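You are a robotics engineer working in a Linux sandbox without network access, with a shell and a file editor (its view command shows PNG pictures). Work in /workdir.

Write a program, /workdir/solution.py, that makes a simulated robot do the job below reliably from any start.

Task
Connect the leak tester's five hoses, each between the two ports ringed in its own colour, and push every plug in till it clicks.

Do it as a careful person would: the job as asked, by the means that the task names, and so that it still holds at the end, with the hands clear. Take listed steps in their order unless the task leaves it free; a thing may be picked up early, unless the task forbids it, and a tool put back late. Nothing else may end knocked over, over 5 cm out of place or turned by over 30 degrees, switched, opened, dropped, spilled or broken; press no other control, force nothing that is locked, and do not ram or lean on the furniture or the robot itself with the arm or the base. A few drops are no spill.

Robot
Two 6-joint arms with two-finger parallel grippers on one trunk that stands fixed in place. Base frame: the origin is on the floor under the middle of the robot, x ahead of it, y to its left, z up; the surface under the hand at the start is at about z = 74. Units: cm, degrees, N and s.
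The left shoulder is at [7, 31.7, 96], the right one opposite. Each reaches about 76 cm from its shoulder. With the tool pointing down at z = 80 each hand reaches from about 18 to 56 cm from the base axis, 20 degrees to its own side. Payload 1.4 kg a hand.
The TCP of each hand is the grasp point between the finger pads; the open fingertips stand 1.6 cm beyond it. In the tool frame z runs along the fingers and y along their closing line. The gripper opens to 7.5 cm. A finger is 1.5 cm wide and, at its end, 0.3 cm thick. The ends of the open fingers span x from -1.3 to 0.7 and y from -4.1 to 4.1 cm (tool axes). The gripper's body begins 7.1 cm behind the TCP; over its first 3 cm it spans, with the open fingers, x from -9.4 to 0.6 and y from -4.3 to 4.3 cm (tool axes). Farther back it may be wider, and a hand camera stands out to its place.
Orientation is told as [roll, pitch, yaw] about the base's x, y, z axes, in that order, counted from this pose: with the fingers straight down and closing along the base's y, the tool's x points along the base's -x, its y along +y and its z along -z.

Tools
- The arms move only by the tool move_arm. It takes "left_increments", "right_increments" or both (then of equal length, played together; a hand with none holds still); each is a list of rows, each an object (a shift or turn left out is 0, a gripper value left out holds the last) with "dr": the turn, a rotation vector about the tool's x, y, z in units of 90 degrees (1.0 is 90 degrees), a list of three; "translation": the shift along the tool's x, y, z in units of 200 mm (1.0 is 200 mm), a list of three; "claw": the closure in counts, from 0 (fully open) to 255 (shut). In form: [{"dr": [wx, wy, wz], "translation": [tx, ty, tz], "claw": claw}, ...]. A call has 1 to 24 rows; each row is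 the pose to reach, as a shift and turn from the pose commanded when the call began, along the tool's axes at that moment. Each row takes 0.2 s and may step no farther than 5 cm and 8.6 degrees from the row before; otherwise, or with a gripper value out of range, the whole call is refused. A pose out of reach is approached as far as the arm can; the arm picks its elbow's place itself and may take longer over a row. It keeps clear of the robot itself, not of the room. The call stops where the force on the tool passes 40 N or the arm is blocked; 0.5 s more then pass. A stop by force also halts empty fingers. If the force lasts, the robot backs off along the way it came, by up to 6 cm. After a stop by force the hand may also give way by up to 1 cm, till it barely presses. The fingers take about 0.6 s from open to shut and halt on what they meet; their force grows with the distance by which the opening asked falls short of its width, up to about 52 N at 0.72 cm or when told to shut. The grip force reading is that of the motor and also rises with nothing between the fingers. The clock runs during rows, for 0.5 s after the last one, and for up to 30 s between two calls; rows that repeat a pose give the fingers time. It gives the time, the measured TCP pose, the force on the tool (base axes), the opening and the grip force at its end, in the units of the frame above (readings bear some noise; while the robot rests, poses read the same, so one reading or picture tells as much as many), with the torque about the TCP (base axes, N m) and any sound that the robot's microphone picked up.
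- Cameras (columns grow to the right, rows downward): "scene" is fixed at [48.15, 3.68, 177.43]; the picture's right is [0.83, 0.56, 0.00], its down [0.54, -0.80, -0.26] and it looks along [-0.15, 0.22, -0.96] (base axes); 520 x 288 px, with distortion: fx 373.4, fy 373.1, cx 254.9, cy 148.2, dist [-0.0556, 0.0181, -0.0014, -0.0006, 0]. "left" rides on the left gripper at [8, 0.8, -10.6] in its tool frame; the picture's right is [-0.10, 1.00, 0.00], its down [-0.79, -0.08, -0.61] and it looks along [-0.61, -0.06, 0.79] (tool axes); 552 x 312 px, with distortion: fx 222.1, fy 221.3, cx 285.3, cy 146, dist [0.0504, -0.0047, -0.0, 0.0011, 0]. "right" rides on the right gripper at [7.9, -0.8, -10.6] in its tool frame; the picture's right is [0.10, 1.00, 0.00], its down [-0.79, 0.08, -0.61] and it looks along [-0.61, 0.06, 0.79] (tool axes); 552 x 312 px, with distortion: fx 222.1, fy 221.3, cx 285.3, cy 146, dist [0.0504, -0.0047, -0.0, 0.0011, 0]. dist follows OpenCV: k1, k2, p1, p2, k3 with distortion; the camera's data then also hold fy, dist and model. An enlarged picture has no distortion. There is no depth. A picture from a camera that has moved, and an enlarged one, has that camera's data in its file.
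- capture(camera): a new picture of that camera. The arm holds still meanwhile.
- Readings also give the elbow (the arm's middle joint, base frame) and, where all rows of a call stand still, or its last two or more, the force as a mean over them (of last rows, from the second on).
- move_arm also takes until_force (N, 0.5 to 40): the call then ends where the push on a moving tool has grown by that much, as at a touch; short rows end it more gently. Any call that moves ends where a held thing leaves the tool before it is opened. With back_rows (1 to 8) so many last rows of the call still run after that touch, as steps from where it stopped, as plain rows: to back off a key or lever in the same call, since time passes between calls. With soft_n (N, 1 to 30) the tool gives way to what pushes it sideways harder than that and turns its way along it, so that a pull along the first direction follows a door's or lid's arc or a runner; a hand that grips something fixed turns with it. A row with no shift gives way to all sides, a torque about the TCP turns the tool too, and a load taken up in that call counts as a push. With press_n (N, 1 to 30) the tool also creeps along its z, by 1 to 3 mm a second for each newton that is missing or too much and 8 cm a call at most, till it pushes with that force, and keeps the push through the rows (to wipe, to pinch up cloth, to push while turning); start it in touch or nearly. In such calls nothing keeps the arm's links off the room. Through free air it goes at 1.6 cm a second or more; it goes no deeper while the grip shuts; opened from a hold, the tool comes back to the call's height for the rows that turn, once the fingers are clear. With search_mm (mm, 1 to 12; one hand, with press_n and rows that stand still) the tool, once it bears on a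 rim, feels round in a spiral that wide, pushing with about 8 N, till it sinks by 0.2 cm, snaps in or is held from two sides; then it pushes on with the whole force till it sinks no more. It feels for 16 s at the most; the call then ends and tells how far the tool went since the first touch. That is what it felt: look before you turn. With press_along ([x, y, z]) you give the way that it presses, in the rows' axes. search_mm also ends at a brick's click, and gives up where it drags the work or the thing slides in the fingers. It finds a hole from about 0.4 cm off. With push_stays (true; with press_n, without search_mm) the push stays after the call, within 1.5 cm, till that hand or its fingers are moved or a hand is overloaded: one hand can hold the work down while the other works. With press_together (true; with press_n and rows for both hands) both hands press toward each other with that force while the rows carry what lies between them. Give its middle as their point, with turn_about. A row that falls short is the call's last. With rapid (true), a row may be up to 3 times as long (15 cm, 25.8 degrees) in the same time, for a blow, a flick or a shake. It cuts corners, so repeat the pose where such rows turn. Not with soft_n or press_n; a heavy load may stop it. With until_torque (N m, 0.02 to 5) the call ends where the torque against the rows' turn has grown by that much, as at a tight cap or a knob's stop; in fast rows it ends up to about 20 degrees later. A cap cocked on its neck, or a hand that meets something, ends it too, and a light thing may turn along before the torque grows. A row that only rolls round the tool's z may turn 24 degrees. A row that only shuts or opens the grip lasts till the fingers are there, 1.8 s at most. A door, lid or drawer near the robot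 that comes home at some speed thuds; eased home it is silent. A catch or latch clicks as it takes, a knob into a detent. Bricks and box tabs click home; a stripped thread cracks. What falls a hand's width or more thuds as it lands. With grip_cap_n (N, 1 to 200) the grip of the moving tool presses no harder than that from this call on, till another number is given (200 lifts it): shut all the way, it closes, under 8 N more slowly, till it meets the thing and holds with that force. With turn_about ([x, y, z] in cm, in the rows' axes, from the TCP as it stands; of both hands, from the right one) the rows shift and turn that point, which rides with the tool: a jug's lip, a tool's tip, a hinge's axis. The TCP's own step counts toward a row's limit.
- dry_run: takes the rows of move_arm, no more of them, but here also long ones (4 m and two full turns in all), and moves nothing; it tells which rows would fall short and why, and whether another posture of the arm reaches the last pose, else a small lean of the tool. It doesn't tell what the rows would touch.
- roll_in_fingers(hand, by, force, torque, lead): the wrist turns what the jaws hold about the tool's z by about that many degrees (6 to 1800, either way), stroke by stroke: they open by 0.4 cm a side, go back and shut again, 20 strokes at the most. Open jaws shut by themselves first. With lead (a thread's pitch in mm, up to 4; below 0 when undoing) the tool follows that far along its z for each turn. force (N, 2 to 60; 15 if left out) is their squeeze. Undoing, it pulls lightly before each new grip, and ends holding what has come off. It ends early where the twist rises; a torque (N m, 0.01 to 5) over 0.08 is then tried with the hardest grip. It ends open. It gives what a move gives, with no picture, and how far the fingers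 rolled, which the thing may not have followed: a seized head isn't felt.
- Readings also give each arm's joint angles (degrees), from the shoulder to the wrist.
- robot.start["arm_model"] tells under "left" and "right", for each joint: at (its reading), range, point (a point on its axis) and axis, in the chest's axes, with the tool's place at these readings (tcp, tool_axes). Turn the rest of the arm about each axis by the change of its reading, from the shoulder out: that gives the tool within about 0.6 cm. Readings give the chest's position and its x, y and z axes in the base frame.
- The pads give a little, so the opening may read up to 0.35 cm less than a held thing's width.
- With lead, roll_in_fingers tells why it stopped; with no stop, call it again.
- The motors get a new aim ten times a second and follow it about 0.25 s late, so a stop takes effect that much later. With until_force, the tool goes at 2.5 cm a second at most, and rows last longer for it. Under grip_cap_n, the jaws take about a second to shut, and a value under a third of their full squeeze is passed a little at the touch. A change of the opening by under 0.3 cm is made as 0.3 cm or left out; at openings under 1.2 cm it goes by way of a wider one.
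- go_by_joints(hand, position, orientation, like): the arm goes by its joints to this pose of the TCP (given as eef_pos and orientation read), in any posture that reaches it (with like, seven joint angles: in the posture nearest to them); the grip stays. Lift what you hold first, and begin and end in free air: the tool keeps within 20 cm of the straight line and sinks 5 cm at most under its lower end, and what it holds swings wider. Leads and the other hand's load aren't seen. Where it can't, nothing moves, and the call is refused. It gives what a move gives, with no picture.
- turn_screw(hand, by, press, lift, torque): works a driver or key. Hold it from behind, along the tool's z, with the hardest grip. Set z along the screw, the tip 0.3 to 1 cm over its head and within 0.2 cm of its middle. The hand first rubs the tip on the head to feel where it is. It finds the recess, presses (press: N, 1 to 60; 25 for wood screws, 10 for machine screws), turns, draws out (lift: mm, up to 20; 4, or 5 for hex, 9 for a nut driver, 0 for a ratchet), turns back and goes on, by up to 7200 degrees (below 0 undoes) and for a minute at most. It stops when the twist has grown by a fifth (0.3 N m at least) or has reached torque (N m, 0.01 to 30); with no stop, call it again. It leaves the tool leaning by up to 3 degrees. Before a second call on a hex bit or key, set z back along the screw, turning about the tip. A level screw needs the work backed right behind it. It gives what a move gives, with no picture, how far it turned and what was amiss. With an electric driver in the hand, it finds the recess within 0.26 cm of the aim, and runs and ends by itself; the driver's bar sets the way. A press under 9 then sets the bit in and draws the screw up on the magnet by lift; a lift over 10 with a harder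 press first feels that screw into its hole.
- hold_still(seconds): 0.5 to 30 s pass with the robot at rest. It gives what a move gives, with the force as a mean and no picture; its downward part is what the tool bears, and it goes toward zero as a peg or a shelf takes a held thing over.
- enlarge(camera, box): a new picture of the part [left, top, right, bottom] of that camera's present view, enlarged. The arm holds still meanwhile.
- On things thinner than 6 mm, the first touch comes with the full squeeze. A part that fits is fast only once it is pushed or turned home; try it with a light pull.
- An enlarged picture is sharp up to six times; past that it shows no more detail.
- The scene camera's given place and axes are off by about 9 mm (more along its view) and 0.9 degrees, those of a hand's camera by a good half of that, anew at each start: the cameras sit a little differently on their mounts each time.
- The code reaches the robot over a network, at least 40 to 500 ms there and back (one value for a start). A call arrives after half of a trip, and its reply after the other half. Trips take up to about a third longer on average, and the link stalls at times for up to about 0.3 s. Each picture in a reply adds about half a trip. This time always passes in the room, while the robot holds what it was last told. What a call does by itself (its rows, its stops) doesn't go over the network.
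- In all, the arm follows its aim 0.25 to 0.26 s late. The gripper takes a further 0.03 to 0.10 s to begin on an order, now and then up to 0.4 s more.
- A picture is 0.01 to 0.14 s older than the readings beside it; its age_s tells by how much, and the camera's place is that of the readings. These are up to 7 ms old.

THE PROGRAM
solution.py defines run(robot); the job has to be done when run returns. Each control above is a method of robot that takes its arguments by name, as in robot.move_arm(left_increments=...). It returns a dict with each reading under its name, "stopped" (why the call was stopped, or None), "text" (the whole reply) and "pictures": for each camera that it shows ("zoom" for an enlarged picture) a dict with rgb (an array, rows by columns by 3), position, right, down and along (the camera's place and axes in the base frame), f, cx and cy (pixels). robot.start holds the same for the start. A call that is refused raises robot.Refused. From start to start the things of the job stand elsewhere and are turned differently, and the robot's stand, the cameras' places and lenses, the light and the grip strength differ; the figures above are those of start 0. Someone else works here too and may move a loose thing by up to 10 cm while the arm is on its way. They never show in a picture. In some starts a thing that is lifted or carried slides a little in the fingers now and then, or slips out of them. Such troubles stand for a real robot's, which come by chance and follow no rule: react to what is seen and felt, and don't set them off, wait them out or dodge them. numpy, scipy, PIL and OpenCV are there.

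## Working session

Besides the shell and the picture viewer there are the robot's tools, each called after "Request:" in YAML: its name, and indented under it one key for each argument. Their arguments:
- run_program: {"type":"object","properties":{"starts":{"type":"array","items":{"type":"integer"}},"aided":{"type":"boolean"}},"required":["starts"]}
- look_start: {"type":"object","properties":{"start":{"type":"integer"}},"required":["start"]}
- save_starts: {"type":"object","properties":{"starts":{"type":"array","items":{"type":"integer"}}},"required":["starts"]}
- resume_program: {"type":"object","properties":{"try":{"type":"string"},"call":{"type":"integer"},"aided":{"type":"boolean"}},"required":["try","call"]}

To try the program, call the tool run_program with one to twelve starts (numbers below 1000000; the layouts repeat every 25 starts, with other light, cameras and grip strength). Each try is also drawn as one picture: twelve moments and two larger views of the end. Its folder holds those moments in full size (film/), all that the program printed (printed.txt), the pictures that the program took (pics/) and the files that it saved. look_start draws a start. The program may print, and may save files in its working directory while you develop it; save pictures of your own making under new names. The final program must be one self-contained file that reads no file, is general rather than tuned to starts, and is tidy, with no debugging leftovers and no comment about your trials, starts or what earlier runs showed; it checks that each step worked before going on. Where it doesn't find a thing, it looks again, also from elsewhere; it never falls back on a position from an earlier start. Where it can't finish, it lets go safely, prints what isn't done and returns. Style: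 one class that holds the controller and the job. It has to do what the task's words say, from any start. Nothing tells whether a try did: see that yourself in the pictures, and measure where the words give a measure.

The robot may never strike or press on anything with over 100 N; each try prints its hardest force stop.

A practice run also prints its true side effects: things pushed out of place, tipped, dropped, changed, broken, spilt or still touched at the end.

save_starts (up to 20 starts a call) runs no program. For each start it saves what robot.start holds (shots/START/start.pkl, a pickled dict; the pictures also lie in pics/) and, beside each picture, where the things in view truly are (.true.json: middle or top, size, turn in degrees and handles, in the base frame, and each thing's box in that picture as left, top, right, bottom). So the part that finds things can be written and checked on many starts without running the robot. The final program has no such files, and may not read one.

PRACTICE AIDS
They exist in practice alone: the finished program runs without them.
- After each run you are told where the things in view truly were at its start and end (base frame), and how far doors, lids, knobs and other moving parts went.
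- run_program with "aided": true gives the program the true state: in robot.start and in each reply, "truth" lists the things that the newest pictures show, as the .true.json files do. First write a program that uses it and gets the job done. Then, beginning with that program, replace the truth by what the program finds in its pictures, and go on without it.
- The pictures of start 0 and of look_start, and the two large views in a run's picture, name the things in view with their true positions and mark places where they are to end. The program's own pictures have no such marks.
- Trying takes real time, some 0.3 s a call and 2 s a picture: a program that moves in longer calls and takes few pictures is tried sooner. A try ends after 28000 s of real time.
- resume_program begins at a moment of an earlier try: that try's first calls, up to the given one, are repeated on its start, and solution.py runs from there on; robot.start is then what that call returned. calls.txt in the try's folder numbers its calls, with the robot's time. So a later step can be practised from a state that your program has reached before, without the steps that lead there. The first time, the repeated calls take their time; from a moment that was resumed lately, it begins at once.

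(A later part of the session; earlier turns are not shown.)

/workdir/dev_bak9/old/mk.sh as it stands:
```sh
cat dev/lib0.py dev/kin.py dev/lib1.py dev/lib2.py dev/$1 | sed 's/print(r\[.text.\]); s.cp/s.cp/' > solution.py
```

```bash
cd /workdir; sed -n 420,865p dev/job.py
```

```text
        self.held = None
        self.go(*self.raised(self.p, self.R, (self.p + self.R @ PAD)[2] + rise), step=2.5)

    def take(self, colour, middle, axis):
        """Gets a plug into a firm grip, the right way round; tells whether it did, or only moved its hose."""
        sense = self.sense(colour)
        good = self.plan_grasp(middle, axis, sense)
        grasp = good or self.plan_grasp(middle, axis, sense, True) or sense > 0 and self.plan_grasp(middle, axis, -1, True)
        if not grasp:
            self.fetch(colour, middle)
            return False
        self.pick(colour, middle, axis, grasp)
        if grasp.sense != sense:
            self.expected = self.lay_out()
        elif not good or self.opening < DEEP_GRIP:
            self.regrip(colour, *self.better_place(colour, middle, axis, sense))
        return grasp.sense == sense

    def lay_out(self):
        """Lets a loose hose hang, trails it along the front of the tester and lets go; gives its plug's colour and pose."""
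        way = self.tester[1] + 95 * self.own_side()
        R = attitude(way + 180 * (lean(self.held[1]) < 0), 0)
        places = [self.on_tester([x, y * self.own_side(), 2.5 - PORT_HEIGHT]) - R @ PAD for x in (29, 32, 26) for y in (14, 20, 8, 26, 2)]
        place = min(places, key=lambda place: self.crowding(self.colour, place + np.outer((-3, 0, 2), level(way))) + 50 * (not self.reachable(place, R)))
        behind = place - 16 * level(way)
        turned = min((attitude(self.outward(behind) + 180 + swung, 0) for swung in range(-105, 106, 15)), key=lambda axes: norm(to_vector(axes.T @ R)))
        via = [self.raised(self.p, self.R, self.table + 8), self.raised(self.p, self.R, self.table + 24),
               self.raised(behind, turned, self.table + 24)]
        self.settle(place, R, 1, 2, via=via, step=3)
        self.side_view(self.p, 120)  #dbg
        say('laid out', self.tester_local(self.p))  #dbg
        self.release()
        return self.colour, place + R @ PAD - 1.8 * UP, level(way)

    # ------------------------------------------------------ standing a plug up

    def hang_out(self, lane):
        """Lifts a loose hose until it hangs, and turns it to trail away from the tester, beyond the other hoses."""
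        R = attitude(self.tester[1] + 180, -20)
        above = self.raised(self.on_tester([CAP_FACE + 12, lane, 0]), R, self.table + 26)
        self.go(*above, via=[self.raised(self.p, self.R, self.table + 8), self.raised(self.p, self.R, self.table + 24)])
        self.side_view(self.p - UP * 12, 90)  #dbg

    def measure_hold(self, colour, over_port=False):
        """Finds how the plug sits in the fingers, unless it was seen far better before; gives the view.

        The things behind a plug that is over its port can mislead, so a new lean has to show clearly there.
        """
        self.check_hold()
        view = self.look(self.p + self.R @ (self.held[0] - .5 * self.held[1]), 18)
        tool = self.placed(view.shot, np.zeros(3), np.eye(3))
        self.keep('held', view, colour=colour, held=self.held, tool=(tool.origin, tool.axes))  #dbg
        merit, tip, axis = fit_held(tool, colour, lean(self.held[1]), self.off_pad)
        self.trust = max(self.trust - .15, 0)
        surprise = over_port and abs(lean(axis) - lean(self.held[1])) > 6
        if merit > max(self.trust, 1.45 if surprise else 1.05 if colour == 'white' else 1.3):
            self.held, self.trust = (tip, axis), merit
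        return view

    def assume(self, angle, length=None, off_pad=0.):
        """Takes the plug to sit at a lean, until it is seen."""
        if length is None:
            length = np.clip((self.held[0] - PAD) @ self.held[1], 2, 3.6)
        axis = turn((0, 1, 0), angle) @ UP
        self.held, self.trust, self.off_pad = (PAD + length * axis - [off_pad, 0, 0], axis), 0, off_pad

    def pivot(self, face, heading, sense, end):
        """Turns the plug in a light grip: its tip rests on a face while the hand swings up to an end slant, then tilts.

        The face is a cap on the camera's side (sense 1), where the fingertips end the stroke,
        or a chamber's flank on the other side (sense -1).
        """
        tip, axis = self.held
        angle, length, way = lean(axis), np.clip((tip - PAD) @ axis, 2, 3.8), level(heading) * sense
        force, tilts = (2.5, range(8, -20, -3)) if sense > 0 else (1.4, (-25, -21, -17))
        force *= 1 + .2 * (self.light_grip - 2)
        if sense > 0:
            face = face + UP * max(-.75 - length * cos(radians(end)), -3.15)

        def pose(slant, tilt, shift=0):
            R = attitude(heading, tilt)
            pad = face - way * NIPPLE_RADIUS + length * (UP * cos(radians(slant)) - way * sin(radians(slant)))
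            return pad + shift - R @ PAD, R

        last = next((tilt for tilt in tilts if self.reachable(*pose(end, tilt, -way), 2)), tilts[-1])
        first = sense * min(sense * np.clip(sense * 38 - angle, -28, 25), sense * last)
        start = sense * (angle + first)
        above = pose(start, first, 6 * UP - way)
        via = [self.raised(self.p, self.R, face[2] + 8), self.raised(*above, self.table + 11), above]
        self.settle(*pose(start, first, -.9 * way), .4, 2, via=via, step=3)
        self.side_view(face)  #dbg
        self.set_grip(0, self.light_grip)
        for tilt, via in ((first, [pose((start + end) / 2, first)]), (last, [])):
            for _ in range(4):
                self.go(*pose(end, tilt), via=via, step=.8, push=(way * force, face))
                short = (pose(end, tilt)[0] - self.p) @ way
                say('pivot', sense, round(start), round(tilt), round(force, 1), 'short', round(short, 2), 'dz', round(self.p[2] - pose(end, tilt)[0][2], 2))  #dbg
                if short < .4:
                    break
                via, force = [], force + .7
            self.side_view(face)  #dbg
        self.set_grip(0)
        if sense > 0:
            self.assume(end - last, off_pad=.3)
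        else:
            self.assume(-last - 14, off_pad=-.15)
        self.go(*self.raised(*pose(end, last, -way), face[2] + 10), via=[pose(end, last, .5 * UP - way)], step=3)
        self.check_hold()

    def is_upright(self, key):
        return LEAST_LEAN[key[0]] < lean(self.held[1]) < MOST_LEAN

    def stand_up(self, colour, key):
        """Turns the held plug until it points nearly along the fingers."""
        yaw, lane = self.tester[1], PORTS[key][1]
        side = np.sign(self.lane(colour) - lane) or (1 if lane < 0 else -1)
        if not self.trust and lean(self.held[1]) > MOST_LEAN:
            self.measure_hold(colour)
        for _ in range(4):
            if self.is_upright(key):
                return
            if self.tester_local(self.p)[0] < 11:
                self.lift_clear(self.table + 18)
            if lean(self.held[1]) > 15:
                self.pivot(self.on_tester([CAP_FACE, lane, 0]), yaw + 180, 1, 21)
            else:
                flank = self.on_tester([15, lane + side * CHAMBER_RADIUS, CHAMBER_AXIS - .3])
                self.pivot(flank, yaw + side * 90, -1, max(-8 - 7 * self.pivots, -25))
                self.pivots += 1
            self.measure_hold(colour)
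        if not self.is_upright(key):
            raise RuntimeError(f'the {colour} plug does not stand up in the fingers')

    # -------------------------------------------------------- seating a plug

    def heading_at(self, colour, key):
        """The hand's heading at a port that suits the way in which the held hose leaves it."""
        return self.tester[1] + (180 if key[0] == BLOCKS else 125 * np.sign(self.lane(colour) - PORTS[key][1]))

    def approach(self, colour, key, swung=0):
        """Axes for a plug over its port that keep the hand off the robot and the arches, and leave the held hose its way.

        Close to the robot's shelf the hand may have to slant away from it a little.
        """
        arches = [np.linspace(PORTS[self.ports[BLOCKS, other]], PORTS[self.ports[MANIFOLD, other]], 9) + 11 * UP
                  for other in COLOURS if key[0] == BLOCKS and not self.open_ports(other)]
        home = self.port(key) - SLEEVE_FRONT * UP
        cramped = home[0] < SHELF_ROOM + 3 + 9 * (key[0] == BLOCKS)
        options = []
        for aside, slant in product(range(-55, 56, 5), (0, 3, 6) if cramped else (0,)):
            axes = turn((0, 1, 0), slant) @ attitude(self.heading_at(colour, key) + aside)
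            p, R = self.upright(axes, home)
            room = self.clearance(p + hand_points(GRASP_OPENING) @ R.T).min()
            x, y, _ = ((self.on_tester(np.reshape(arches, (-1, 3))) - p) @ R).T
            cost = (abs(aside - swung) / 20 + slant / 2.5 + np.minimum(1.6 - x, 5.3 - np.abs(y)).max(initial=0)
                    + 10 * max(-room, 0) + 50 * (not (self.reachable(p, R) and self.reachable(p + 6 * UP, R))))
            options.append(SimpleNamespace(cost=cost, axes=axes, pose=(p, R), aside=aside, slant=slant))
        options.sort(key=lambda option: option.cost)
        for force, option in product((30, 16), options[:40]):
            if not cramped or option.cost < options[0].cost + 8 and self.can_press(*option.pose, force):
                if option is not options[0]: say('approach', force, option.aside, option.slant, round(option.cost - options[0].cost, 1))  #dbg
                return option.axes
        say('approach none')  #dbg
        return options[0].axes

    def upright(self, axes, place):
        """The pose that has the held plug along the third of some axes, with its tip at a place."""
        R = axes @ turn((0, 1, 0), -lean(self.held[1]))
        return place - R @ self.held[0], R

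    def hover(self, colour, key, axes):
        """Holds the plug over its port and measures both; gives the port's place, or None if it is not seen."""
        port = self.port(key)
        height = 11 if key[0] == MANIFOLD and self.tester_local(self.p)[0] > 6 else 5
        if norm((self.p - port)[:2]) > 3:
            via = [self.raised(self.p, self.R, port[2] + height + 3), self.upright(axes, port + UP * height)]
        else:
            via = [(self.p + 2 * UP, self.R)] * int(self.p[2] < port[2] + 5)
        self.settle(*self.upright(axes, port + UP * 4.5), .5, 3, via=via, step=3)
        seen = fit_ring(self.measure_hold(colour, True), colour, port)
        self.side_view(port + 6 * UP, 70)  #dbg
        say('ring', None if seen is None else seen - port, 'h', round(wrap(bearing(axes[:, 0]) - self.tester[1])))  #dbg
        return seen

    def set_down(self, axes, aim, height):
        """Lowers the tip from a height over a place until it touches; gives where it is then."""
        tip = self.held[0]
        self.settle(*self.upright(axes, aim + height * UP), .1, 4, point=tip, step=1)
        say('aimed', self.p + self.R @ tip - aim)  #dbg
        for depth in (.3, .8, 1.3):
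            self.go(*self.upright(axes, aim - depth * UP), step=.6)
            touch = self.p + self.R @ tip
            if touch[2] > aim[2] - depth + .12:
                break
        return touch

    def press_home(self, axes, touch, port, gauged):
        """Pushes ever harder while the tip seems to go in, until it clicks; gives the depth it had under a medium push.

        Once the hold is gauged by touch, a tip that stays level with the port is known to be beside the hole.
        """
        place, depths = touch, []
        for force in (7, 14, 21, 26, 31):
            try:
                self.go(*self.upright(axes, np.r_[touch[:2], place[2]]), step=.8, push=(-force * UP, touch))
            except RuntimeError:
                if 'snap' not in self.heard:
                    raise
            place = self.p + self.R @ self.held[0]
            depths.append(port[2] - place[2] - FLAT_GIVE)
            say('push', force, place - port, 'snap' in self.heard, self.reply[self.side + '_ft_force'])  #dbg
            beside = (force == 14 and gauged and depths[1] < .25
                      or force == 21 and depths[2] - depths[0] < (.25 if depths[2] > .5 else .5))
            if 'snap' in self.heard or beside or norm((place - touch)[:2]) > .9:
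                break
        if not self.reply['stopped']:
            self.go(*self.upright(axes, np.r_[touch[:2], place[2] + .15]), step=1.5)
        return depths[:2][-1]

    def feel_in(self, axes, port):
        """Tries place after place on a port, the likeliest first; tells whether the plug went in and clicked.

        The tip's distance from the camera is known least well; the height at which a miss rests puts that right.
        """
        spots = np.array([(x, y, 0) for x, y in product(np.arange(-.5, .51, .05), repeat=2)])

        def near(place, radius):
            return np.exp(-.5 * ((spots - place)[:, :2] ** 2).sum(1) / radius ** 2)

        chance, drift = near(.05 * axes[:, 0], .18), np.zeros(3)
        self.heard.discard('snap')
        for tries in range(7):
            aim = port + max(spots, key=lambda spot: chance @ near(spot, .12))
            touch = self.set_down(axes, aim - drift, .4 if tries else .55)
            say('touch', tries, touch - port, aim - port)  #dbg
            drift = (drift + .4 * (touch - aim)) * [1, 1, 0]
            depth = self.press_home(axes, touch, port, tries > 0)
            if 'snap' in self.heard:
                return True
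            if not tries or abs(depth) > .4:
                sight = self.R @ (self.held[0] - self.lens.origin)
                error = np.clip(depth, -.8, 1.4) * sight / sight[2]
                self.held, touch = (self.held[0] + error @ self.R, self.held[1]), touch + error
                self.off_pad = np.clip(beside_pad(*self.held), -.8, .8)
                say('gauged', round(depth, 2), round(self.off_pad, 2))  #dbg
                if abs(depth) > .7 or tries:
                    self.trust = min(self.trust, .1)
                    return False
            chance *= 1 - .9 * near(touch - port, .13)
        return False

    def seat(self, colour, key):
        """Stands the held plug up, pushes it into its port and lets go."""
        self.pivots = unseen = unsure = 0
        for swung in (0, 0, 15, -15, 0, 15, -15):
            self.stand_up(colour, key)
            axes = self.approach(colour, key, swung)
            port = self.hover(colour, key, axes)
            unseen += port is None
            unsure += not self.trust
            if unsure > 4:
                raise RuntimeError(f'the {colour} plug does not show in the fingers')
            if not self.trust and swung:
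                self.assume(-20, off_pad=self.off_pad)
            if not (self.trust and self.is_upright(key)):
                continue
            if unseen > 2:
                raise RuntimeError(f'the {colour} ring is not where it was')
            if self.feel_in(axes, self.port(key) if port is None else port):
                self.seated.add(key)
                self.expected, self.tried = None, []
                self.set_grip(GRASP_OPENING)
                self.held = None
                self.lift_clear(self.table + 23)
                self.side_view(self.port(key) + 6 * UP, 90)  #dbg
                return
        raise RuntimeError(f'the {colour} plug did not click')

    def lift_clear(self, height):
        """Lifts the hand from among the arches; if one hangs on it, the hand backs down and rises elsewhere."""
        ahead, R = unit(self.R[:, 0] * [1, 1, 0]), self.R
        pad = self.p + R @ PAD
        low = np.r_[pad[:2], max(self.tester[0][2] + 6, pad[2] - 2)]
        via = []
        for shift, swung in ((0, 0), (7, 0), (0, 60), (0, -60), (-6, 0)):
            place, axes = low + shift * ahead, turn(UP, swung) @ R
            place[0] = max(place[0], min(low[0], SHELF_ROOM))
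            pose = place - axes @ PAD, axes
            try:
                if via and self.reachable(*pose):
                    self.go(*pose, via, step=2)
                elif via:
                    continue
                self.go(*self.raised(*pose, height), **dict(until_force=6) if len(self.seated) > 2 else {})
                return
            except RuntimeError:
                say('hooked', self.reply[self.side + '_ft_force'])  #dbg
                via = [pose]
        self.go(*self.raised(self.p, self.R, height), step=2)

    def take_out(self, colour):
        """Draws out a hose's one seated plug and lays the hose on the table, for a fresh start."""
        key = next(self.ports[row, colour] for row in (BLOCKS, MANIFOLD) if self.ports[row, colour] in self.seated)
        say('anew', colour, key)  #dbg
        self.seated.discard(key)
        self.assume(10, GRIP_PLACE)
        p, R = self.upright(self.approach(colour, key), self.port(key) - SLEEVE_FRONT * UP)
        self.seated.add(key)
        self.held = None
        behind = p - 4 * unit(R[:, 0] * [1, 1, 0])
        self.claw = claw_for(3.4)
        self.travel(behind + .6 * UP, R, tolerance=.4)
        self.settle(p, R, .25, 3, step=1.2)
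        self.close_on(colour, -UP, GRIP_PLACE)
        self.heard.discard('pop')
        start = self.p
        for force in (8, 14, 20, 26, 32):
            self.go(start + .5 * UP, R, step=.8, push=(force * UP, p))
            say('unplug', force, self.p - start, self.heard)  #dbg
            if 'pop' in self.heard or self.p[2] > start[2] + 2:
                break
        else:
            self.go(start, R, step=1.5)
            raise RuntimeError(f'the {colour} plug does not come out')
        self.heard.discard('pop')
        self.seated.discard(key)
        self.lift_clear(self.table + 26)
        self.lay_out()

    # ---------------------------------------------------------------- the job

    def next_plug(self):
        """Colour, sleeve middle and tip direction of the plug to take next; a hose that is begun comes first."""
        expected, self.expected = self.expected, None
        plug = expected and self.measure_plug(*expected)
        if plug:
            return expected[0], *plug
        self.check_tester()
        return self.look_closely(*self.survey(self.begun() or self.unfinished()))

    def connect_next(self):
        """Takes the next plug and seats it; a begun hose that keeps failing is taken out again."""
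        if 'pop' in self.heard:
            self.check_seats()
        begun = self.begun()
        if begun and (self.setbacks > 3 or self.open_ports(begun[0])[0][0] == BLOCKS):
            self.setbacks, self.expected = 0, None
            self.check_tester()
            return self.take_out(begun[0])
        colour, middle, axis = self.next_plug()
        if not self.take(colour, middle, axis):
            return
        if begun:
            self.go(*self.raised(self.p, self.R, self.table + 9), step=2)
        else:
            self.hang_out(self.lane(colour))
        self.seat(colour, self.open_ports(colour)[0])
        self.setbacks = 0
        if not begun:
            self.expected = colour, self.on_tester([30, self.lane(colour), -2.7]), unit(level(self.tester[1]) - .8 * UP)

    def check_seats(self):
        """Looks at the ports from several sides, and strikes out those that show an empty hole."""
        least = .65 if 'pop' in self.heard else .72
        self.heard.discard('pop')
        for view in self.port_views():
            sures = {colour: likeness(view, colour) for colour in COLOURS}
            holes = {key: shows_hole(view, sures, colour, self.port(key)) for (_, colour), key in self.ports.items() if key in self.seated}
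            say('seats', [(k, round(float(h), 2)) for k, h in holes.items() if h > .5])  #dbg
            self.seated = {key for key in holes if holes[key] < least}

    def put_down(self):
        """Lays what the hand holds on the table in front of the tester, and lifts the hand clear."""
        if self.opening < SLEEVE_GRIP[0]:
            self.held = None
        if self.tester_local(self.p)[0] < 11:
            if not self.held:
                self.set_grip(GRASP_OPENING)
            self.lift_clear(self.table + 18)
        if self.held and not self.begun():
            self.lay_out()
            return
        if self.held:
            colour = self.begun()[0]
            for x, tilt in product((30, 28, 26), (-15, -30)):
                place = self.on_tester([x, self.lane(colour), 3.6 - PORT_HEIGHT])
                R = attitude(self.tester[1] + 180, tilt)
                if self.reachable(place - R @ PAD, R):
                    break
            self.travel(place - R @ PAD, R, self.table + 14)
            self.expected = colour, place - 1.5 * UP, unit(level(self.tester[1]) - UP)
        self.release()

    def prepare(self):
        self.find_tester()
        self.calibrate()
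        self.check_tester()
        self.home = self.on_tester(TESTER_MIDDLE)

    def step(self):
        """Does the next thing that is to do; tells whether the job is done."""
        if self.home is None:
            self.prepare()
        self.reset_command()
        if not self.seated:
            self.make_room()
        self.mark()  #dbg
        if len(self.seated) < len(PORTS):
            self.connect_next()
            return False
        self.check_seats()
        return len(self.seated) == len(PORTS)

    def attempt(self, action):
        """The result of an action, or None after a mishap."""
        try:
            return action()
        except (RuntimeError, self.robot.Refused) as trouble:
            print(f'Setback: {trouble}')
            say('TROUBLE', trouble)  #dbg
            self.reset_command()
            self.setbacks += 1
            return None

    def work(self):
        """Seats plug after plug; after a mishap it lets go and looks afresh."""
        done, mishaps = False, 0
        while not done and self.reply['clock'] < TIME_LIMIT and mishaps < MOST_MISHAPS:
            done = self.attempt(self.step)
            if done is None:
                mishaps += 1
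                self.let_go()
        if self.side:
            self.attempt(lambda: self.travel(*self.rest_pose(), height=self.table + 28))
        missing = [f'the {colour} plug at the {("manifold", "block")[row]}' for row, colour in product((BLOCKS, MANIFOLD), COLOURS)
                   if self.ports.get((row, colour)) not in self.seated]
        print('Not done: ' + ', '.join(missing) if missing else 'All ten plugs have clicked home.')
        say('END', len(self.seated), self.reply['clock'])  #dbg

    def let_go(self):
        for _ in range(3):
            if self.home is not None:
                self.attempt(self.put_down)
            if not self.held:
                return
        self.attempt(self.release)
```

```bash
cd /workdir; cat dev/dbg.py dev/x5.py dev/mk.sh dev/S.sh; cat dev/s.py
```

```text
import pickle, traceback, os, time
T0e = os.times().elapsed
np.set_printoptions(precision=2, suppress=True, linewidth=200)
LOG = open('log.txt', 'w')
SIDE = False
def say(*a): print(*a, file=LOG, flush=True)
class Counted:
    def __init__(s, robot, n=0): s.robot, s.n, s.start, s.Refused = robot, n, robot.start, robot.Refused
    def __getattr__(s, name):
        f = getattr(s.robot, name)
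        def call(**k):
            s.n += 1
            return f(**k)
        return call
def _trace(self, tag):
    r = self.reply; heard = [l for l in r['text'].split('\n') if not l.startswith(('left_', 'right_', 'chest', 'clock', 'truth', 'stopped', 'stops so'))]
    pad = self.p + self.R @ PAD
    say('  .', self.robot.n, 't', r['clock'], 'w', round(os.times().elapsed - T0e), 'pad', self.tester_local(pad) if self.tester else pad, 'lag', (self.read_pose(r)[0] - self.command[0]).round(1), 'F', r[self.side + '_ft_force'], 'op', self.opening, 'q', self.q.round(0), r['stopped'] or '', *heard)
def _seen(self, r):
    self.truth = r.get('truth', [])
    say('  . pic', self.robot.n)
def _keep(self, tag, view, **more):
    d = dict(tag=tag, rgb=np.uint8(np.clip(view.rgb, 0, 255)), f=view.f, centre=view.centre, origin=view.origin, axes=view.axes, p=self.p, R=self.R, opening=self.opening,
             tester=self.tester, table=self.table, seated=set(self.seated), truth=getattr(self, 'truth', []), n=self.robot.n, **more)
    pickle.dump(d, open('data.pkl', 'ab'))
def _side(self, P, w=45):
    if not SIDE: return
    c = self.scene; u, v = (lambda l: np.array([c['cx'], c['cy']]) + c['f'] * l[:2] / l[2])(np.array([c['right'], c['down'], c['along']]) @ (P - c['position']))
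    u, v = np.clip(u, w, 520 - w), np.clip(v, w * .56, 288 - w * .56)
    self.robot.enlarge(camera='scene', box=[int(u - w), int(v - w * .56), int(u + w), int(v + w * .56)]); say('  . side', self.robot.n)
def _mark(self):
    say('== mark', self.robot.n, sorted(self.seated))
    pickle.dump({k: v for k, v in self.__dict__.items() if k != 'robot'}, open('state_%d.pkl' % self.robot.n, 'wb'))
HoseJob.trace, HoseJob.seen, HoseJob.keep, HoseJob.side_view, HoseJob.mark = _trace, _seen, _keep, _side, _mark
def begin(robot, resume=None):
    j = HoseJob(Counted(robot))
    if resume:
        j.__dict__.update(pickle.load(open('/workdir/runs/%s/state_%d.pkl' % resume, 'rb'))); j.robot.n = resume[1]
    else:
        j.scene = {k: np.array(v) for k, v in robot.start['pictures']['scene'].items() if k in ('cx', 'cy', 'f', 'right', 'down', 'along', 'position')}
    return j
TIME_LIMIT, MOST_MISHAPS = 1400, 10
def run(robot):
    global SIDE
    j = begin(robot)
    SIDE = j.scene['along'][2] > -.75
    try:
        j.work()
    except Exception: say(traceback.format_exc())
cd /workdir/dev; cat geo.py parts.py see.py $( [ -f plug.py ] && echo plug.py ) core.py $( [ -f job.py ] && echo job.py ) dbg.py $1 > ../solution.py; python3 -m py_compile ../solution.py
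python3 /workdir/dev/s.py "$@" | sed 's/ !\([0-9]*\):short/ s/g; s/TROUBLE//; s/arm stopped: stopped in row [0-9]* (\(left\|right\) hand): //g; s/ ![0-9]*:\(the held thing left the tool\|[^!T]*left the tool\)/ DROP/g'
# one line per step: s.py run [from-call [to-call]]
import sys,glob,re
lo=int(sys.argv[2]) if len(sys.argv)>2 else 0; hi=int(sys.argv[3]) if len(sys.argv)>3 else 1e9
num=lambda s:[float(x) for x in re.findall(r'-?\d+\.?\d*(?:e-?\d+)?',re.sub(r'np\.float\d+','',s))]
f1=lambda v:','.join('%.1f'%x for x in v); f0=lambda v:','.join('%.0f'%x for x in v)
import math
for d in sorted(glob.glob('/workdir/runs/'+sys.argv[1])):
    print('####',d.split('/')[-1],end=''); n=0; push=None; tb=False
    for l in open(d+'/log.txt'):
        m=re.match(r'  \. (\d+)',l)
        if m:
            n=int(m[1])
            if lo<=n<=hi and ' hand ' in l and 'stopped' not in l: print(' !%d:short'%n,end='')
            if lo<=n<=hi and ('stopped' in l or 'thud' in l or 'pop' in l or 'left the' in l): print(' !%d:%s'%(n,re.sub(r'.*\] |stopped in row.*?: |; the comm.*|\(the read.*','',l).strip()[-40:].replace('; the commanded pose is now the measured one','')),end='')
            continue
        if not lo<=n<=hi or l.startswith(('  . ','spotted','search','calib','aimed','picked','pull')): continue
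        w=l.split(); v=num(l)
        if not w: continue
        if push and w[0]!='push': print(push,end=''); push=None
        if w[0]=='==': print('\n%d(%d)'%(v[0],(len(v)-1)//2),end='')
        elif w[0]=='measured': print(' %s[%s h%d d%d]'%(w[1][0].upper(),f0(v[:2]),math.degrees(math.atan2(v[4],v[3])),-math.degrees(math.asin(max(-1,min(1,v[5]))))),end='')
        elif w[0]=='hover': print((' hov%.1f(%s)'%(v[0],f1(v[1:3])) if v[0]<1.1 or max(map(abs,v[1:3]))>.5 else '')+(' c%.0f'%v[4] if v[4]>2.5 else ''),end='')
        elif w[0]=='grasp': print(' at(%s)'%f1(v[:3]) if max(map(abs,v[:3]))>.45 else '',end='')
        elif w[0]=='held' and w[1]!='back': print(' φ%.0f%s'%(v[5],'?' if v[1]+v[0]<=1.3 else '~' if v[0]+v[1]<1.45 else ''),end='')
        elif w[0]=='held': print(' back(%s)'%f1(v),end='')
        elif w[0]=='pivot': print(' %s%.1f'%('C' if v[0]>0 else 'F',v[4]) if v[4]>.4 or v[4]<-.7 else ' C' if v[0]>0 else ' F',end='')
        elif w[0]=='ring': print(' noring' if len(v)<2 else ' ring(%s)'%f1(v[:3]) if max(map(abs,v[:3]))>.6 else '',end='')
        elif w[0] in('touch','room','low'): pass
        elif w[0]=='gauged': print(' g%.1f'%v[0] if abs(v[0])>.25 else '',end='')
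        elif w[0]=='regrip': print(' rg%.1f'%v[2],end='')
        elif w[0]=='push': push=' OK%d'%v[0] if 'True' in l else ' x' if v[0]<22 else ' X%d(%s)'%(v[0],f1(v[1:4]))
        elif w[0]=='TROUBLE': print(' T%d:%s'%(n,' '.join(w[1:]).replace('the ','').replace('plug ','')[:45]),end='')
        elif w[0]=='fetch': print(' fetch->%s'%f0(v[3:5]),end='')
        elif w[0]=='follow': print(' follow(%s)'%f1(v[:3]),end='')
        else: print(' '+' '.join(l.split())[:110],end='')
    print(push or '')
```

```bash
cd /workdir; cat dev/geo.py | sed -n 1,130p; cat dev/plug.py
```

```text
"""Connects the five hoses of a leak tester, each between the two ports of its colour.

Lengths are in cm, angles in degrees, forces in N. A hand's attitude is told by
its heading (the way that its camera side faces), its tilt (fingers towards the
heading) and its roll (fingers to the side).
"""
import re
from itertools import combinations, product
from math import acos, asin, atan2, cos, degrees, radians, sin
from types import SimpleNamespace

import cv2
import numpy as np
from scipy import ndimage
from scipy.optimize import least_squares
from scipy.spatial.distance import cdist
from scipy.spatial.transform import Rotation

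UP = np.array([0., 0., 1.])
TOOL_DOWN = np.diag([-1., 1., -1.])


# ---------------------------------------------------------------- geometry

def norm(v):
    return float(np.sqrt(np.dot(v, v)))


def unit(v):
    return np.asarray(v, float) / max(norm(v), 1e-9)


def cross(a, b):
    return np.array([a[1] * b[2] - a[2] * b[1], a[2] * b[0] - a[0] * b[2], a[0] * b[1] - a[1] * b[0]])


def wrap(angle):
    return (angle + 180) % 360 - 180


def turn(axis, angle):
    """Rotation about a unit axis."""
    x, y, z = axis
    skew = np.array([[0, -z, y], [z, 0, -x], [-y, x, 0]])
    return np.eye(3) + sin(radians(angle)) * skew + (1 - cos(radians(angle))) * skew @ skew


def from_vector(v):
    return turn(unit(v), norm(v))


def to_vector(rotation):
    return Rotation.from_matrix(rotation).as_rotvec(degrees=True)


def orthonormal(columns):
    u, _, v = np.linalg.svd(np.array(columns, float).T)
    return u @ v


def swing(axis, a, b):
    """Signed angle about an axis from a to b."""
    return degrees(atan2(axis @ cross(a, b), a @ b - (a @ axis) * (b @ axis)))


def level(heading):
    return np.array([cos(radians(heading)), sin(radians(heading)), 0.])


def bearing(v):
    return degrees(atan2(v[1], v[0]))


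def attitude(heading, tilt=0., roll=0.):
    """Tool axes; the roll is about the level line of the heading."""
    ahead = level(heading)
    upright = np.stack([ahead, cross(-UP, ahead), -UP], 1)
    return turn(ahead, roll) @ upright @ turn((0, 1, 0), tilt)


# -------------------------------------------------------------- kinematics

def make_arm(model, chest):
    """Geometry of one arm at the joint readings of its model."""
    joints = [j for j, axis in enumerate(model['axis']) if any(axis)]
    at, limits, points, axes = (np.array(model[key], float)[joints] for key in ('at', 'range', 'point', 'axis'))
    axes /= np.linalg.norm(axes, axis=1)[:, None]
    points += chest
    upper, fore = points[2] - points[1], points[3] - points[2]
    bend = swing(axes[1], upper, fore)
    limits[2, 0] = at[2] - bend + 10
    return SimpleNamespace(at=at, limits=limits, points=points, axes=axes, upper=upper, fore=fore, bend=bend,
                           wrist=points[5] + axes[5] * ((points[4] - points[5]) @ axes[5]),
                           tcp=np.array(model['tcp']) + chest, tool=orthonormal(model['tool_axes']))


def forward(arm, q):
    """TCP, tool axes, joint axes and points on them at the joint angles q."""
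    rotation, shift, axes, points = np.eye(3), np.zeros(3), [], []
    for axis, point, angle in zip(arm.axes, arm.points, q - arm.at):
        axes.append(rotation @ axis)
        points.append(rotation @ point + shift)
        rotation = rotation @ turn(axis, angle)
        shift = points[-1] - rotation @ point
    return rotation @ arm.tcp + shift, rotation @ arm.tool, np.array(axes), np.array(points)


def inverse(arm, p, R):
    """Joint angles for a pose; out of reach, the elbow comes out straight."""
    axes, points, pitch_axis = arm.axes, arm.points, arm.axes[1]
    whole = R @ arm.tool.T
    wrist = p + whole @ (arm.wrist - arm.tcp)
    pan = swing(axes[0], arm.wrist - points[0], wrist - points[0])
    undo = turn(axes[0], -pan)
    wrist, whole = points[0] + undo @ (wrist - points[0]), undo @ whole
    last = whole @ axes[5]
    side = degrees(asin(np.clip(last @ pitch_axis, -1, 1)) - asin(axes[5] @ pitch_axis))
    side *= np.sign(pitch_axis @ cross(axes[4], axes[5]))
    pitch = swing(pitch_axis, turn(axes[4], side) @ axes[5], last)
    lead = turn(pitch_axis, pitch)
    spin = swing(axes[5], arm.tool[:, 0], (lead @ turn(axes[4], side)).T @ whole @ arm.tool[:, 0])
    span = wrist - lead @ (arm.wrist - points[3]) - points[1]
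    a, b = norm(arm.upper), norm(arm.fore)
    elbow = degrees(acos(np.clip((span @ span - a * a - b * b) / (2 * a * b), -1, 1))) - arm.bend
    shoulder = swing(pitch_axis, arm.upper + turn(pitch_axis, elbow) @ arm.fore, span)
    return wrap(arm.at + [pan, shoulder, elbow, pitch - shoulder - elbow, side, spin])


def joint_margin(arm, q):
    return float(np.minimum(q - arm.limits[:, 0], arm.limits[:, 1] - q).min())


def ramp(value, none, full):
    return np.clip((value - none) / (full - none), 0, 1)


def likeness(view, colour):
    """How surely each pixel of a white-balanced view has a hose's colour, from 0 to 1."""
    hue, saturation, value = cv2.split(cv2.cvtColor(cv2.GaussianBlur(view.rgb, (0, 0), .8) / 255, cv2.COLOR_RGB2HSV))
    if colour == 'white':
        sure = ramp(saturation, .115, .045) * ramp(value / np.median(value), .5, .75)
    else:
        middle, spread, rich = dict(red=(0, 14, .48), yellow=(47, 9, .48), green=(135, 35, .36), blue=(218, 22, .44))[colour]
        sure = ramp(saturation, .46 * rich, rich) * ramp(np.abs(wrap(hue - middle)), spread + 8, spread) * ramp(value, .05, .12)
    return np.float32(sure)


def shows_hole(view, sures, colour, port):
    """How clearly a view shows a bare hole amid a ring of a colour, near a port: 1 at best."""
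    places = port + np.array([(x, y, 0) for x, y in product(np.arange(-.6, .61, .1), repeat=2)])[:, None]

    def shown(image, *radii):
        pixels = project(view, places + np.concatenate([circle(np.zeros(3), radius, 16) for radius in radii]))
        return (sample(image, pixels) * in_frame(view, pixels)).mean(1)

    bare = 1 - np.max(list(sures.values()), 0)
    return (shown(bare, .15, .35, .5) + shown(sures[colour], .9, 1.3) - shown(sures[colour], 1.95) / 2).max() - 1


def disc(radius):
    return cv2.getStructuringElement(cv2.MORPH_ELLIPSE, (2 * int(radius + .5) + 1,) * 2)


def hose_pixels(view, colour, distance):
    """Every other pixel of what has a colour and is as long and thin as a hose or its sleeve at about a distance."""
    scale = view.f / distance / 2
    mask = np.uint8(likeness(view, colour)[::2, ::2] > .5)
    if colour == 'white':
        mask[cv2.dilate(cv2.erode(mask, disc(1.4 * scale)), disc(2.2 * scale)) > 0] = 0
    _, labels, boxes, _ = cv2.connectedComponentsWithStats(mask)
    rows, columns = np.nonzero(mask & (np.hypot(boxes[:, 2], boxes[:, 3]) > (4 if colour == 'white' else 1.5) * scale)[labels])
    return 2 * np.c_[columns, rows]


def stretches(points):
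    """Middles and directions of the thin, straight stretches among the points that show a hose."""
    found = []
    for gaps in cdist(points[::max(len(points) // 80, 1)], points):
        near = points[gaps < 1.6]
        if len(near) > 12:
            spreads, ways = np.linalg.eigh(np.cov(near.T))
            if spreads[2] > .6 and spreads[1] < .1:
                found.append((near.mean(0), ways[:, 2]))
    return found


def closed(view, sure, distance):
    """Fills the gap that the metal ferrule leaves between a sleeve and its hose."""
    mask = np.uint8(sure > .5)
    return np.maximum(sure, cv2.morphologyEx(mask, cv2.MORPH_CLOSE, disc(.25 * view.f / distance)) - mask)


def spot_sleeves(view, sure, height):
    """Pixels at the middles of blobs that are about as thick as a plug's sleeve at a height."""
    pixels = np.stack(np.meshgrid(np.arange(sure.shape[1]), np.arange(sure.shape[0])), -1)
    away = (on_plane(view, pixels, height) - view.origin) @ view.axes[:, 2]
    depth = cv2.distanceTransform(np.uint8(closed(view, sure, np.median(away)) > .5), cv2.DIST_L2, cv2.DIST_MASK_PRECISE) - .5
    radius = depth * away / view.f
    peak = ndimage.maximum_filter(radius, int(2.6 * view.f / np.median(away)) + 1)
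    labels, _ = ndimage.label(radius > np.maximum(.64 * SLEEVE_RADIUS, .75 * peak))
    spots = []
    for k, box in enumerate(ndimage.find_objects(labels)):
        core = np.where(labels[box] == k + 1, radius[box], 0)
        extent = np.hypot(*core.shape) * away[box].mean() / view.f
        if .72 * SLEEVE_RADIUS < core.max() < 1.9 * SLEEVE_RADIUS and extent < 9:
            weight = np.maximum(core - .75 * core.max(), 0)[..., None]
            spots.append((pixels[box] * weight).sum((0, 1)) / weight.sum())
    return spots


def outline_axes(view, middles, axes):
    """For each plug: its tip direction, the way to its outline's side and the way that its front end bulges."""
    to_camera = view.origin - middles
    side = np.cross(axes, to_camera)
    side /= np.linalg.norm(side, axis=1)[:, None] + 1e-9
    return np.stack([axes, side, np.cross(side, axes) * -np.sign((axes * to_camera).sum(1))[:, None]], 1)


def score_plugs(view, sure, middles, axes):
    """How well plugs with these sleeve middles and tip directions suit a view: 1.5 at best."""
    frames = outline_axes(view, middles, axes)
    sure = closed(view, sure, norm(middles[0] - view.origin))

    def shown(places):
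        return sample(sure, project(view, middles[:, None] + np.array(places, float) @ frames))

    inside = shown([(s, t, 0) for s in (-1.05, -.5, 0, .5, 1.05) for t in (-.5, 0, .5)]
                   + [(s * 1.15, t, s * .3) for s in (-1, 1) for t in (-.42, .42)])
    outside = shown([(s, t, 0) for s in (-1.1, -.4, .4, 1.1) for t in (-.95, .95)]
                    + [(s * 1.6, t, s * .5) for s in (-1, 1) for t in (-.62, .62)] * 2)
    hose = shown([(s, t, 0) for s in (-2.5, -3, -3.5) for t in (-.25, 0, .25)]).reshape(-1, 3, 3).max(2)
    ahead = shown([(s, 0, .3) for s in (3, 3.5)])
    return inside.mean(1) - outside.mean(1) + .5 * (hose.mean(1) - ahead.mean(1))


def directions(dips, step=10):
    return np.array([level(h) * cos(radians(dip)) - UP * sin(radians(dip)) for dip in dips for h in range(0, 360, step)])


def resting_height(axes):
    """Height of the sleeve's middle over a level floor that the plug touches."""
    down, flat = np.abs(axes[..., 2]), np.hypot(axes[..., 0], axes[..., 1])
    return np.maximum(SLEEVE_MIDDLE * down + NIPPLE_RADIUS * flat, (SLEEVE_MIDDLE - SLEEVE_FRONT) * down + SLEEVE_RADIUS * flat)


def spot_plugs(view, colour, table, dips=(0,)):
    """Score, sleeve middle and tip direction of the plugs that a view seems to show resting on the table."""
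    sure = likeness(view, colour)
    axes = np.repeat(directions(dips), 3, 0)
    slides = np.resize([-.3, 0, .3], len(axes))[:, None] * axes
    found = []
    for pixel in spot_sleeves(view, sure, table + 1):
        middles = on_plane(view, pixel, table + resting_height(axes)[:, None]) + slides
        scores = score_plugs(view, sure, middles, axes)
        best = np.argmax(scores)
        if scores[best] > .85 and in_frame(view, pixel, 6):
            found.append((scores[best], middles[best], axes[best]))
    return sorted(found, key=lambda plug: -plug[0])


def plug_axes(axis):
    """Rows: the tip direction and two directions across it."""
    across = unit(cross(axis, UP if abs(axis[2]) < .8 else level(0)))
    return np.array([axis, across, cross(axis, across)])


def sleeve_outline(view, middle, axis, count=56):
    """Points of the sleeve's outline in the plug's own axes, their pixels and their outward normals."""
    half = SLEEVE_MIDDLE - SLEEVE_FRONT
    around = np.linspace(0, 2 * np.pi, 48, endpoint=False)
    rims = np.concatenate([np.c_[np.full(48, s * (half - inset)), radius * np.cos(around), radius * np.sin(around)]
                           for s in (-1, 1) for inset, radius in ((0, SLEEVE_RADIUS - .1), (.1, SLEEVE_RADIUS))])
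    pixels = project(view, middle + rims @ plug_axes(axis))
    hull = cv2.convexHull(np.float32(pixels), returnPoints=False).ravel()
    hull = np.r_[hull, hull[0]]
    edges = np.diff(pixels[hull], axis=0)
    lengths = np.linalg.norm(edges, axis=1) + 1e-9
    along = np.r_[0, np.cumsum(lengths)]
    stations = (np.arange(count) + .5) / count * along[-1]
    k = np.searchsorted(along, stations) - 1
    local = rims[hull[k]] + (rims[hull[k + 1]] - rims[hull[k]]) * ((stations - along[k]) / lengths[k])[:, None]
    normals = edges[k][:, ::-1] * [1, -1] / lengths[k, None]
    outline = project(view, middle + local @ plug_axes(axis))
    return local, outline, normals * np.sign(((outline - outline.mean(0)) * normals).sum())


def fit_plug(views, images, middle, axis, reaches, prior, play=0.):
    """Fits the sleeve's outline to edges. Gives its middle, its tip direction and the share of the outline found.

    prior(middle, axis) gives further weighted misses; each view may be off by about play cm.
    """
    share = 0.
    for reach in reaches:
        own, marks = plug_axes(axis), []
        for view, image in zip(views, images):
            local, pixels, normals = sleeve_outline(view, middle, axis)
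            scale = view.f / ((middle - view.origin) @ view.axes[:, 2])
            offsets, slopes = find_edges(image, pixels, normals, max(reach * scale, 1.5))
            side = own @ unit(cross(axis, view.origin - middle))
            near_end = local[:, 0] * (axis @ (view.origin - middle)) > 0
            hidden = (np.abs(local @ side) < .45) & (near_end | (image.ndim == 2))
            weight = ramp(slopes, *((.02, .1) if image.ndim == 2 else (2, 8))) * in_frame(view, pixels)
            marks.append((view, local[~hidden], (pixels + normals * offsets[:, None])[~hidden], normals[~hidden], weight[~hidden], scale))

        def posed(x):
            return middle + x[:3], own @ from_vector(x[3] * own[1] + x[4] * own[2]).T

        def gaps(x):
            place, axes = posed(x)
            return [((project(view, place + local @ axes) - edge) * normals).sum(1) / scale + play * normals @ x[5 + 2 * k:7 + 2 * k]
                    for k, (view, local, edge, normals, _, scale) in enumerate(marks)]

        def misses(x):
            place, axes = posed(x)
            fits = [np.arcsinh(gap / noise) * mark[4] for gap, mark in zip(gaps(x), marks)]
            return np.concatenate([np.sign(f) * np.sqrt(2 * np.log1p(f * f / 2)) for f in fits] + [x[5:], prior(place, axes[0])])

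        noise = max(reach / 4, .02)
        x = least_squares(misses, np.zeros(5 + 2 * len(views)), x_scale=[.1] * 3 + [3] * 2 + [1] * 2 * len(views), max_nfev=12).x
        share = np.mean([np.mean((np.abs(gap) < .05 + .7 / mark[5]) * (mark[4] > .3)) for gap, mark in zip(gaps(x), marks)])
        middle, axis = posed(x)[0], posed(x)[1][0]
    return middle, axis, share


def meet(lines):
    """Point nearest to two lines, each a point and a direction, and the gap between them."""
    (a, u), (b, v) = lines
    s, t = np.linalg.lstsq(np.c_[u, -v], b - a, rcond=None)[0]
    return (a + s * u + b + t * v) / 2, norm(a + s * u - b - t * v)


def refine_plug(views, colour, middle, axis, table):
    """Fits a plug that rests on the table or above it."""
    resting = middle[2] < table + resting_height(axis) + .5

    def prior(place, way):
        height = place[2] - table - resting_height(way)
        return [min(height, 0) / .05, resting * height / .15, resting * (abs(axis[2]) < .2) * way[2] / .1]

    return fit_plug(views, [likeness(view, colour) for view in views], middle, axis, (.4, .15), prior, .1)[:2]


def match_plug(views, colour, guess, table, is_free):
    """Sleeve middle and tip direction of a plug that two of the views show at a free place near a guess, or None."""
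    sures = [likeness(view, colour) for view in views]
    lines = [[(view.origin, rays(view, pixel)) for pixel in spot_sleeves(view, sure, guess[2])] for view, sure in zip(views, sures)]
    axes = np.repeat(directions((0, 15, 30, 45, 60, 75, -15)), 3, 0)
    slides = np.resize([-.3, 0, .3], len(axes))[:, None] * axes
    best = None
    for i, j in combinations(range(len(views)), 2):
        for pair in product(lines[i], lines[j]):
            middle, gap = meet(pair)
            if gap > 1 or not table - .5 < middle[2] < table + 16 or norm(middle - guess) > 14 or not is_free(middle)[0]:
                continue
            scores = (score_plugs(views[i], sures[i], middle + slides, axes) + score_plugs(views[j], sures[j], middle + slides, axes)) / 2
            k = np.argmax(scores)
            merit = scores[k] - .02 * norm(middle - guess) - .15 * (middle[2] > table + 3.5)
            if scores[k] > .8 and (best is None or merit > best[0]):
                best = merit, [views[i], views[j]], middle + slides[k], axes[k]
    return best and refine_plug(best[1], colour, *best[2:], table)


def lean(axis):
    """Angle of a direction in tool axes from the fingers' own, towards the camera."""
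    return degrees(atan2(axis[0], axis[2]))


def beside_pad(tip, axis):
    """How far a held plug's axis passes from the middle of the pads, away from the camera."""
    return cross(tip - PAD, axis)[1]


def held_edges(view, tips, axes):
    """Pixels and normals of the edges of plugs that are held between the fingers."""
    side = np.cross(axes, view.origin - tips)
    side /= np.linalg.norm(side, axis=1)[:, None]
    frames = np.stack([-axes, np.cross(side, axes), side], 1)
    places, radii, angles, on_rim = HELD_EDGES.T
    pixels, further = (project(view, tips[:, None] + np.c_[s, radii * np.cos(a), radii * np.sin(a)] @ frames)
                       for s, a in ((places, np.radians(angles)), (places + .05 * (1 - on_rim), np.radians(angles + 3 * on_rim))))
    normals = (further - pixels)[..., ::-1] * [1, -1]
    return pixels, normals / np.linalg.norm(normals, axis=2, keepdims=True)


def refine_held(view, image, tip, angle, off_pad):
    """Fits a held plug's edges. Gives the share of them that was found, the tip and the tip direction."""
    x = np.r_[tip, angle, 0, 0]
    on_rim = HELD_EDGES[:, 3] > 0
    covered = np.sign(HELD_EDGES[:, 2]) * ~on_rim * (HELD_EDGES[:, 1] > .6)

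    def axis_of(x):
        return turn((1, 0, 0), x[4]) @ turn((0, 1, 0), x[3]) @ UP

    def gaps(x):
        return ((held_edges(view, x[None, :3], axis_of(x)[None])[0][0] - edges) * normals).sum(1) + x[5] * covered

    def misses(x):
        fits = gaps(x) * weights / (reach / 5)
        aside = beside_pad(x[:3], axis_of(x)) - off_pad * axis_of(x)[2]
        return np.r_[np.sign(fits) * np.sqrt(2 * np.log1p(fits ** 2 / 2)), x[1] / .3, x[4] / 1.5, x[5] / .7, aside / .13]

    for reach in (4, 3, 2, 2):
        pixels, normals = (part[0] for part in held_edges(view, x[None, :3], axis_of(x)[None]))
        offsets, steps = find_edges(image, pixels, normals, reach)
        edges, weights = pixels + normals * offsets[:, None], ramp(steps, 1, 4) * in_frame(view, pixels)
        x = least_squares(misses, x, x_scale=[.1] * 3 + [2] * 3, max_nfev=8).x
    found = (np.abs(gaps(x)) < 1) & (weights > .3)
    return min(found.mean(), found[on_rim].mean()), x[:3], axis_of(x)


def fit_held(view, colour, expected, off_pad):
    """Merit, tip and tip direction of the plug between the fingers, from a view in tool axes.

    It is expected at about a lean, and about so far from the middle of the pads.
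    """
    image = 60 * np.log(view.rgb + 12)
    slopes = [cv2.Sobel(cv2.GaussianBlur(image, (0, 0), 1.3), -1, *way) / 8 for way in ((1, 0), (0, 1))]
    leans = np.arange(np.clip(expected - 35, -20, 55), np.clip(expected + 35, 20, 90), 2.5)
    grid = np.array(list(product(leans, np.arange(1.5, 4.1, .08), off_pad + np.array([-.3, 0, .3]))))
    axes, across = (np.c_[np.sin(angles), 0 * angles, np.cos(angles)] for angles in np.radians([grid[:, 0], grid[:, 0] - 90]))
    tips = PAD + grid[:, 1:2] * axes + grid[:, 2:] * across
    pixels, normals = held_edges(view, tips, axes)
    steps = np.linalg.norm(sample(slopes[0], pixels) * normals[..., :1] + sample(slopes[1], pixels) * normals[..., 1:], axis=2)
    facing = np.cross(axes, [0, -1, 0])[:, None] * np.array([[.7], [.7], [.7], [.4], [.4]])
    shown = sample(likeness(view, colour), project(view, tips[:, None] - axes[:, None] * np.array([[1.5], [2.5], [3.6], [.3], [4.3]]) + facing))
    scores = np.sqrt(ramp(steps, 1, 12)).mean(1) + shown @ [.06, .06, .06, -.04, -.04]
    fits = []
    for _ in range(3):
        best = np.argmax(scores)
        share, tip, axis = refine_held(view, image, tips[best], grid[best, 0], off_pad)
        fits.append((share + scores[best], share, tip, axis))
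        scores[(np.abs(grid[:, 0] - grid[best, 0]) < 7) & (np.abs(grid[:, 1] - grid[best, 1]) < .3)] = -1
    merit, share, tip, axis = max(fits, key=lambda fit: fit[0])
    say('held', colour, 'score', round(merit - share, 2), 'share', round(share, 2), 'tip', tip, 'lean', np.array([lean(axis), -degrees(asin(axis[1]))]))  #dbg
    return merit, tip, axis
```

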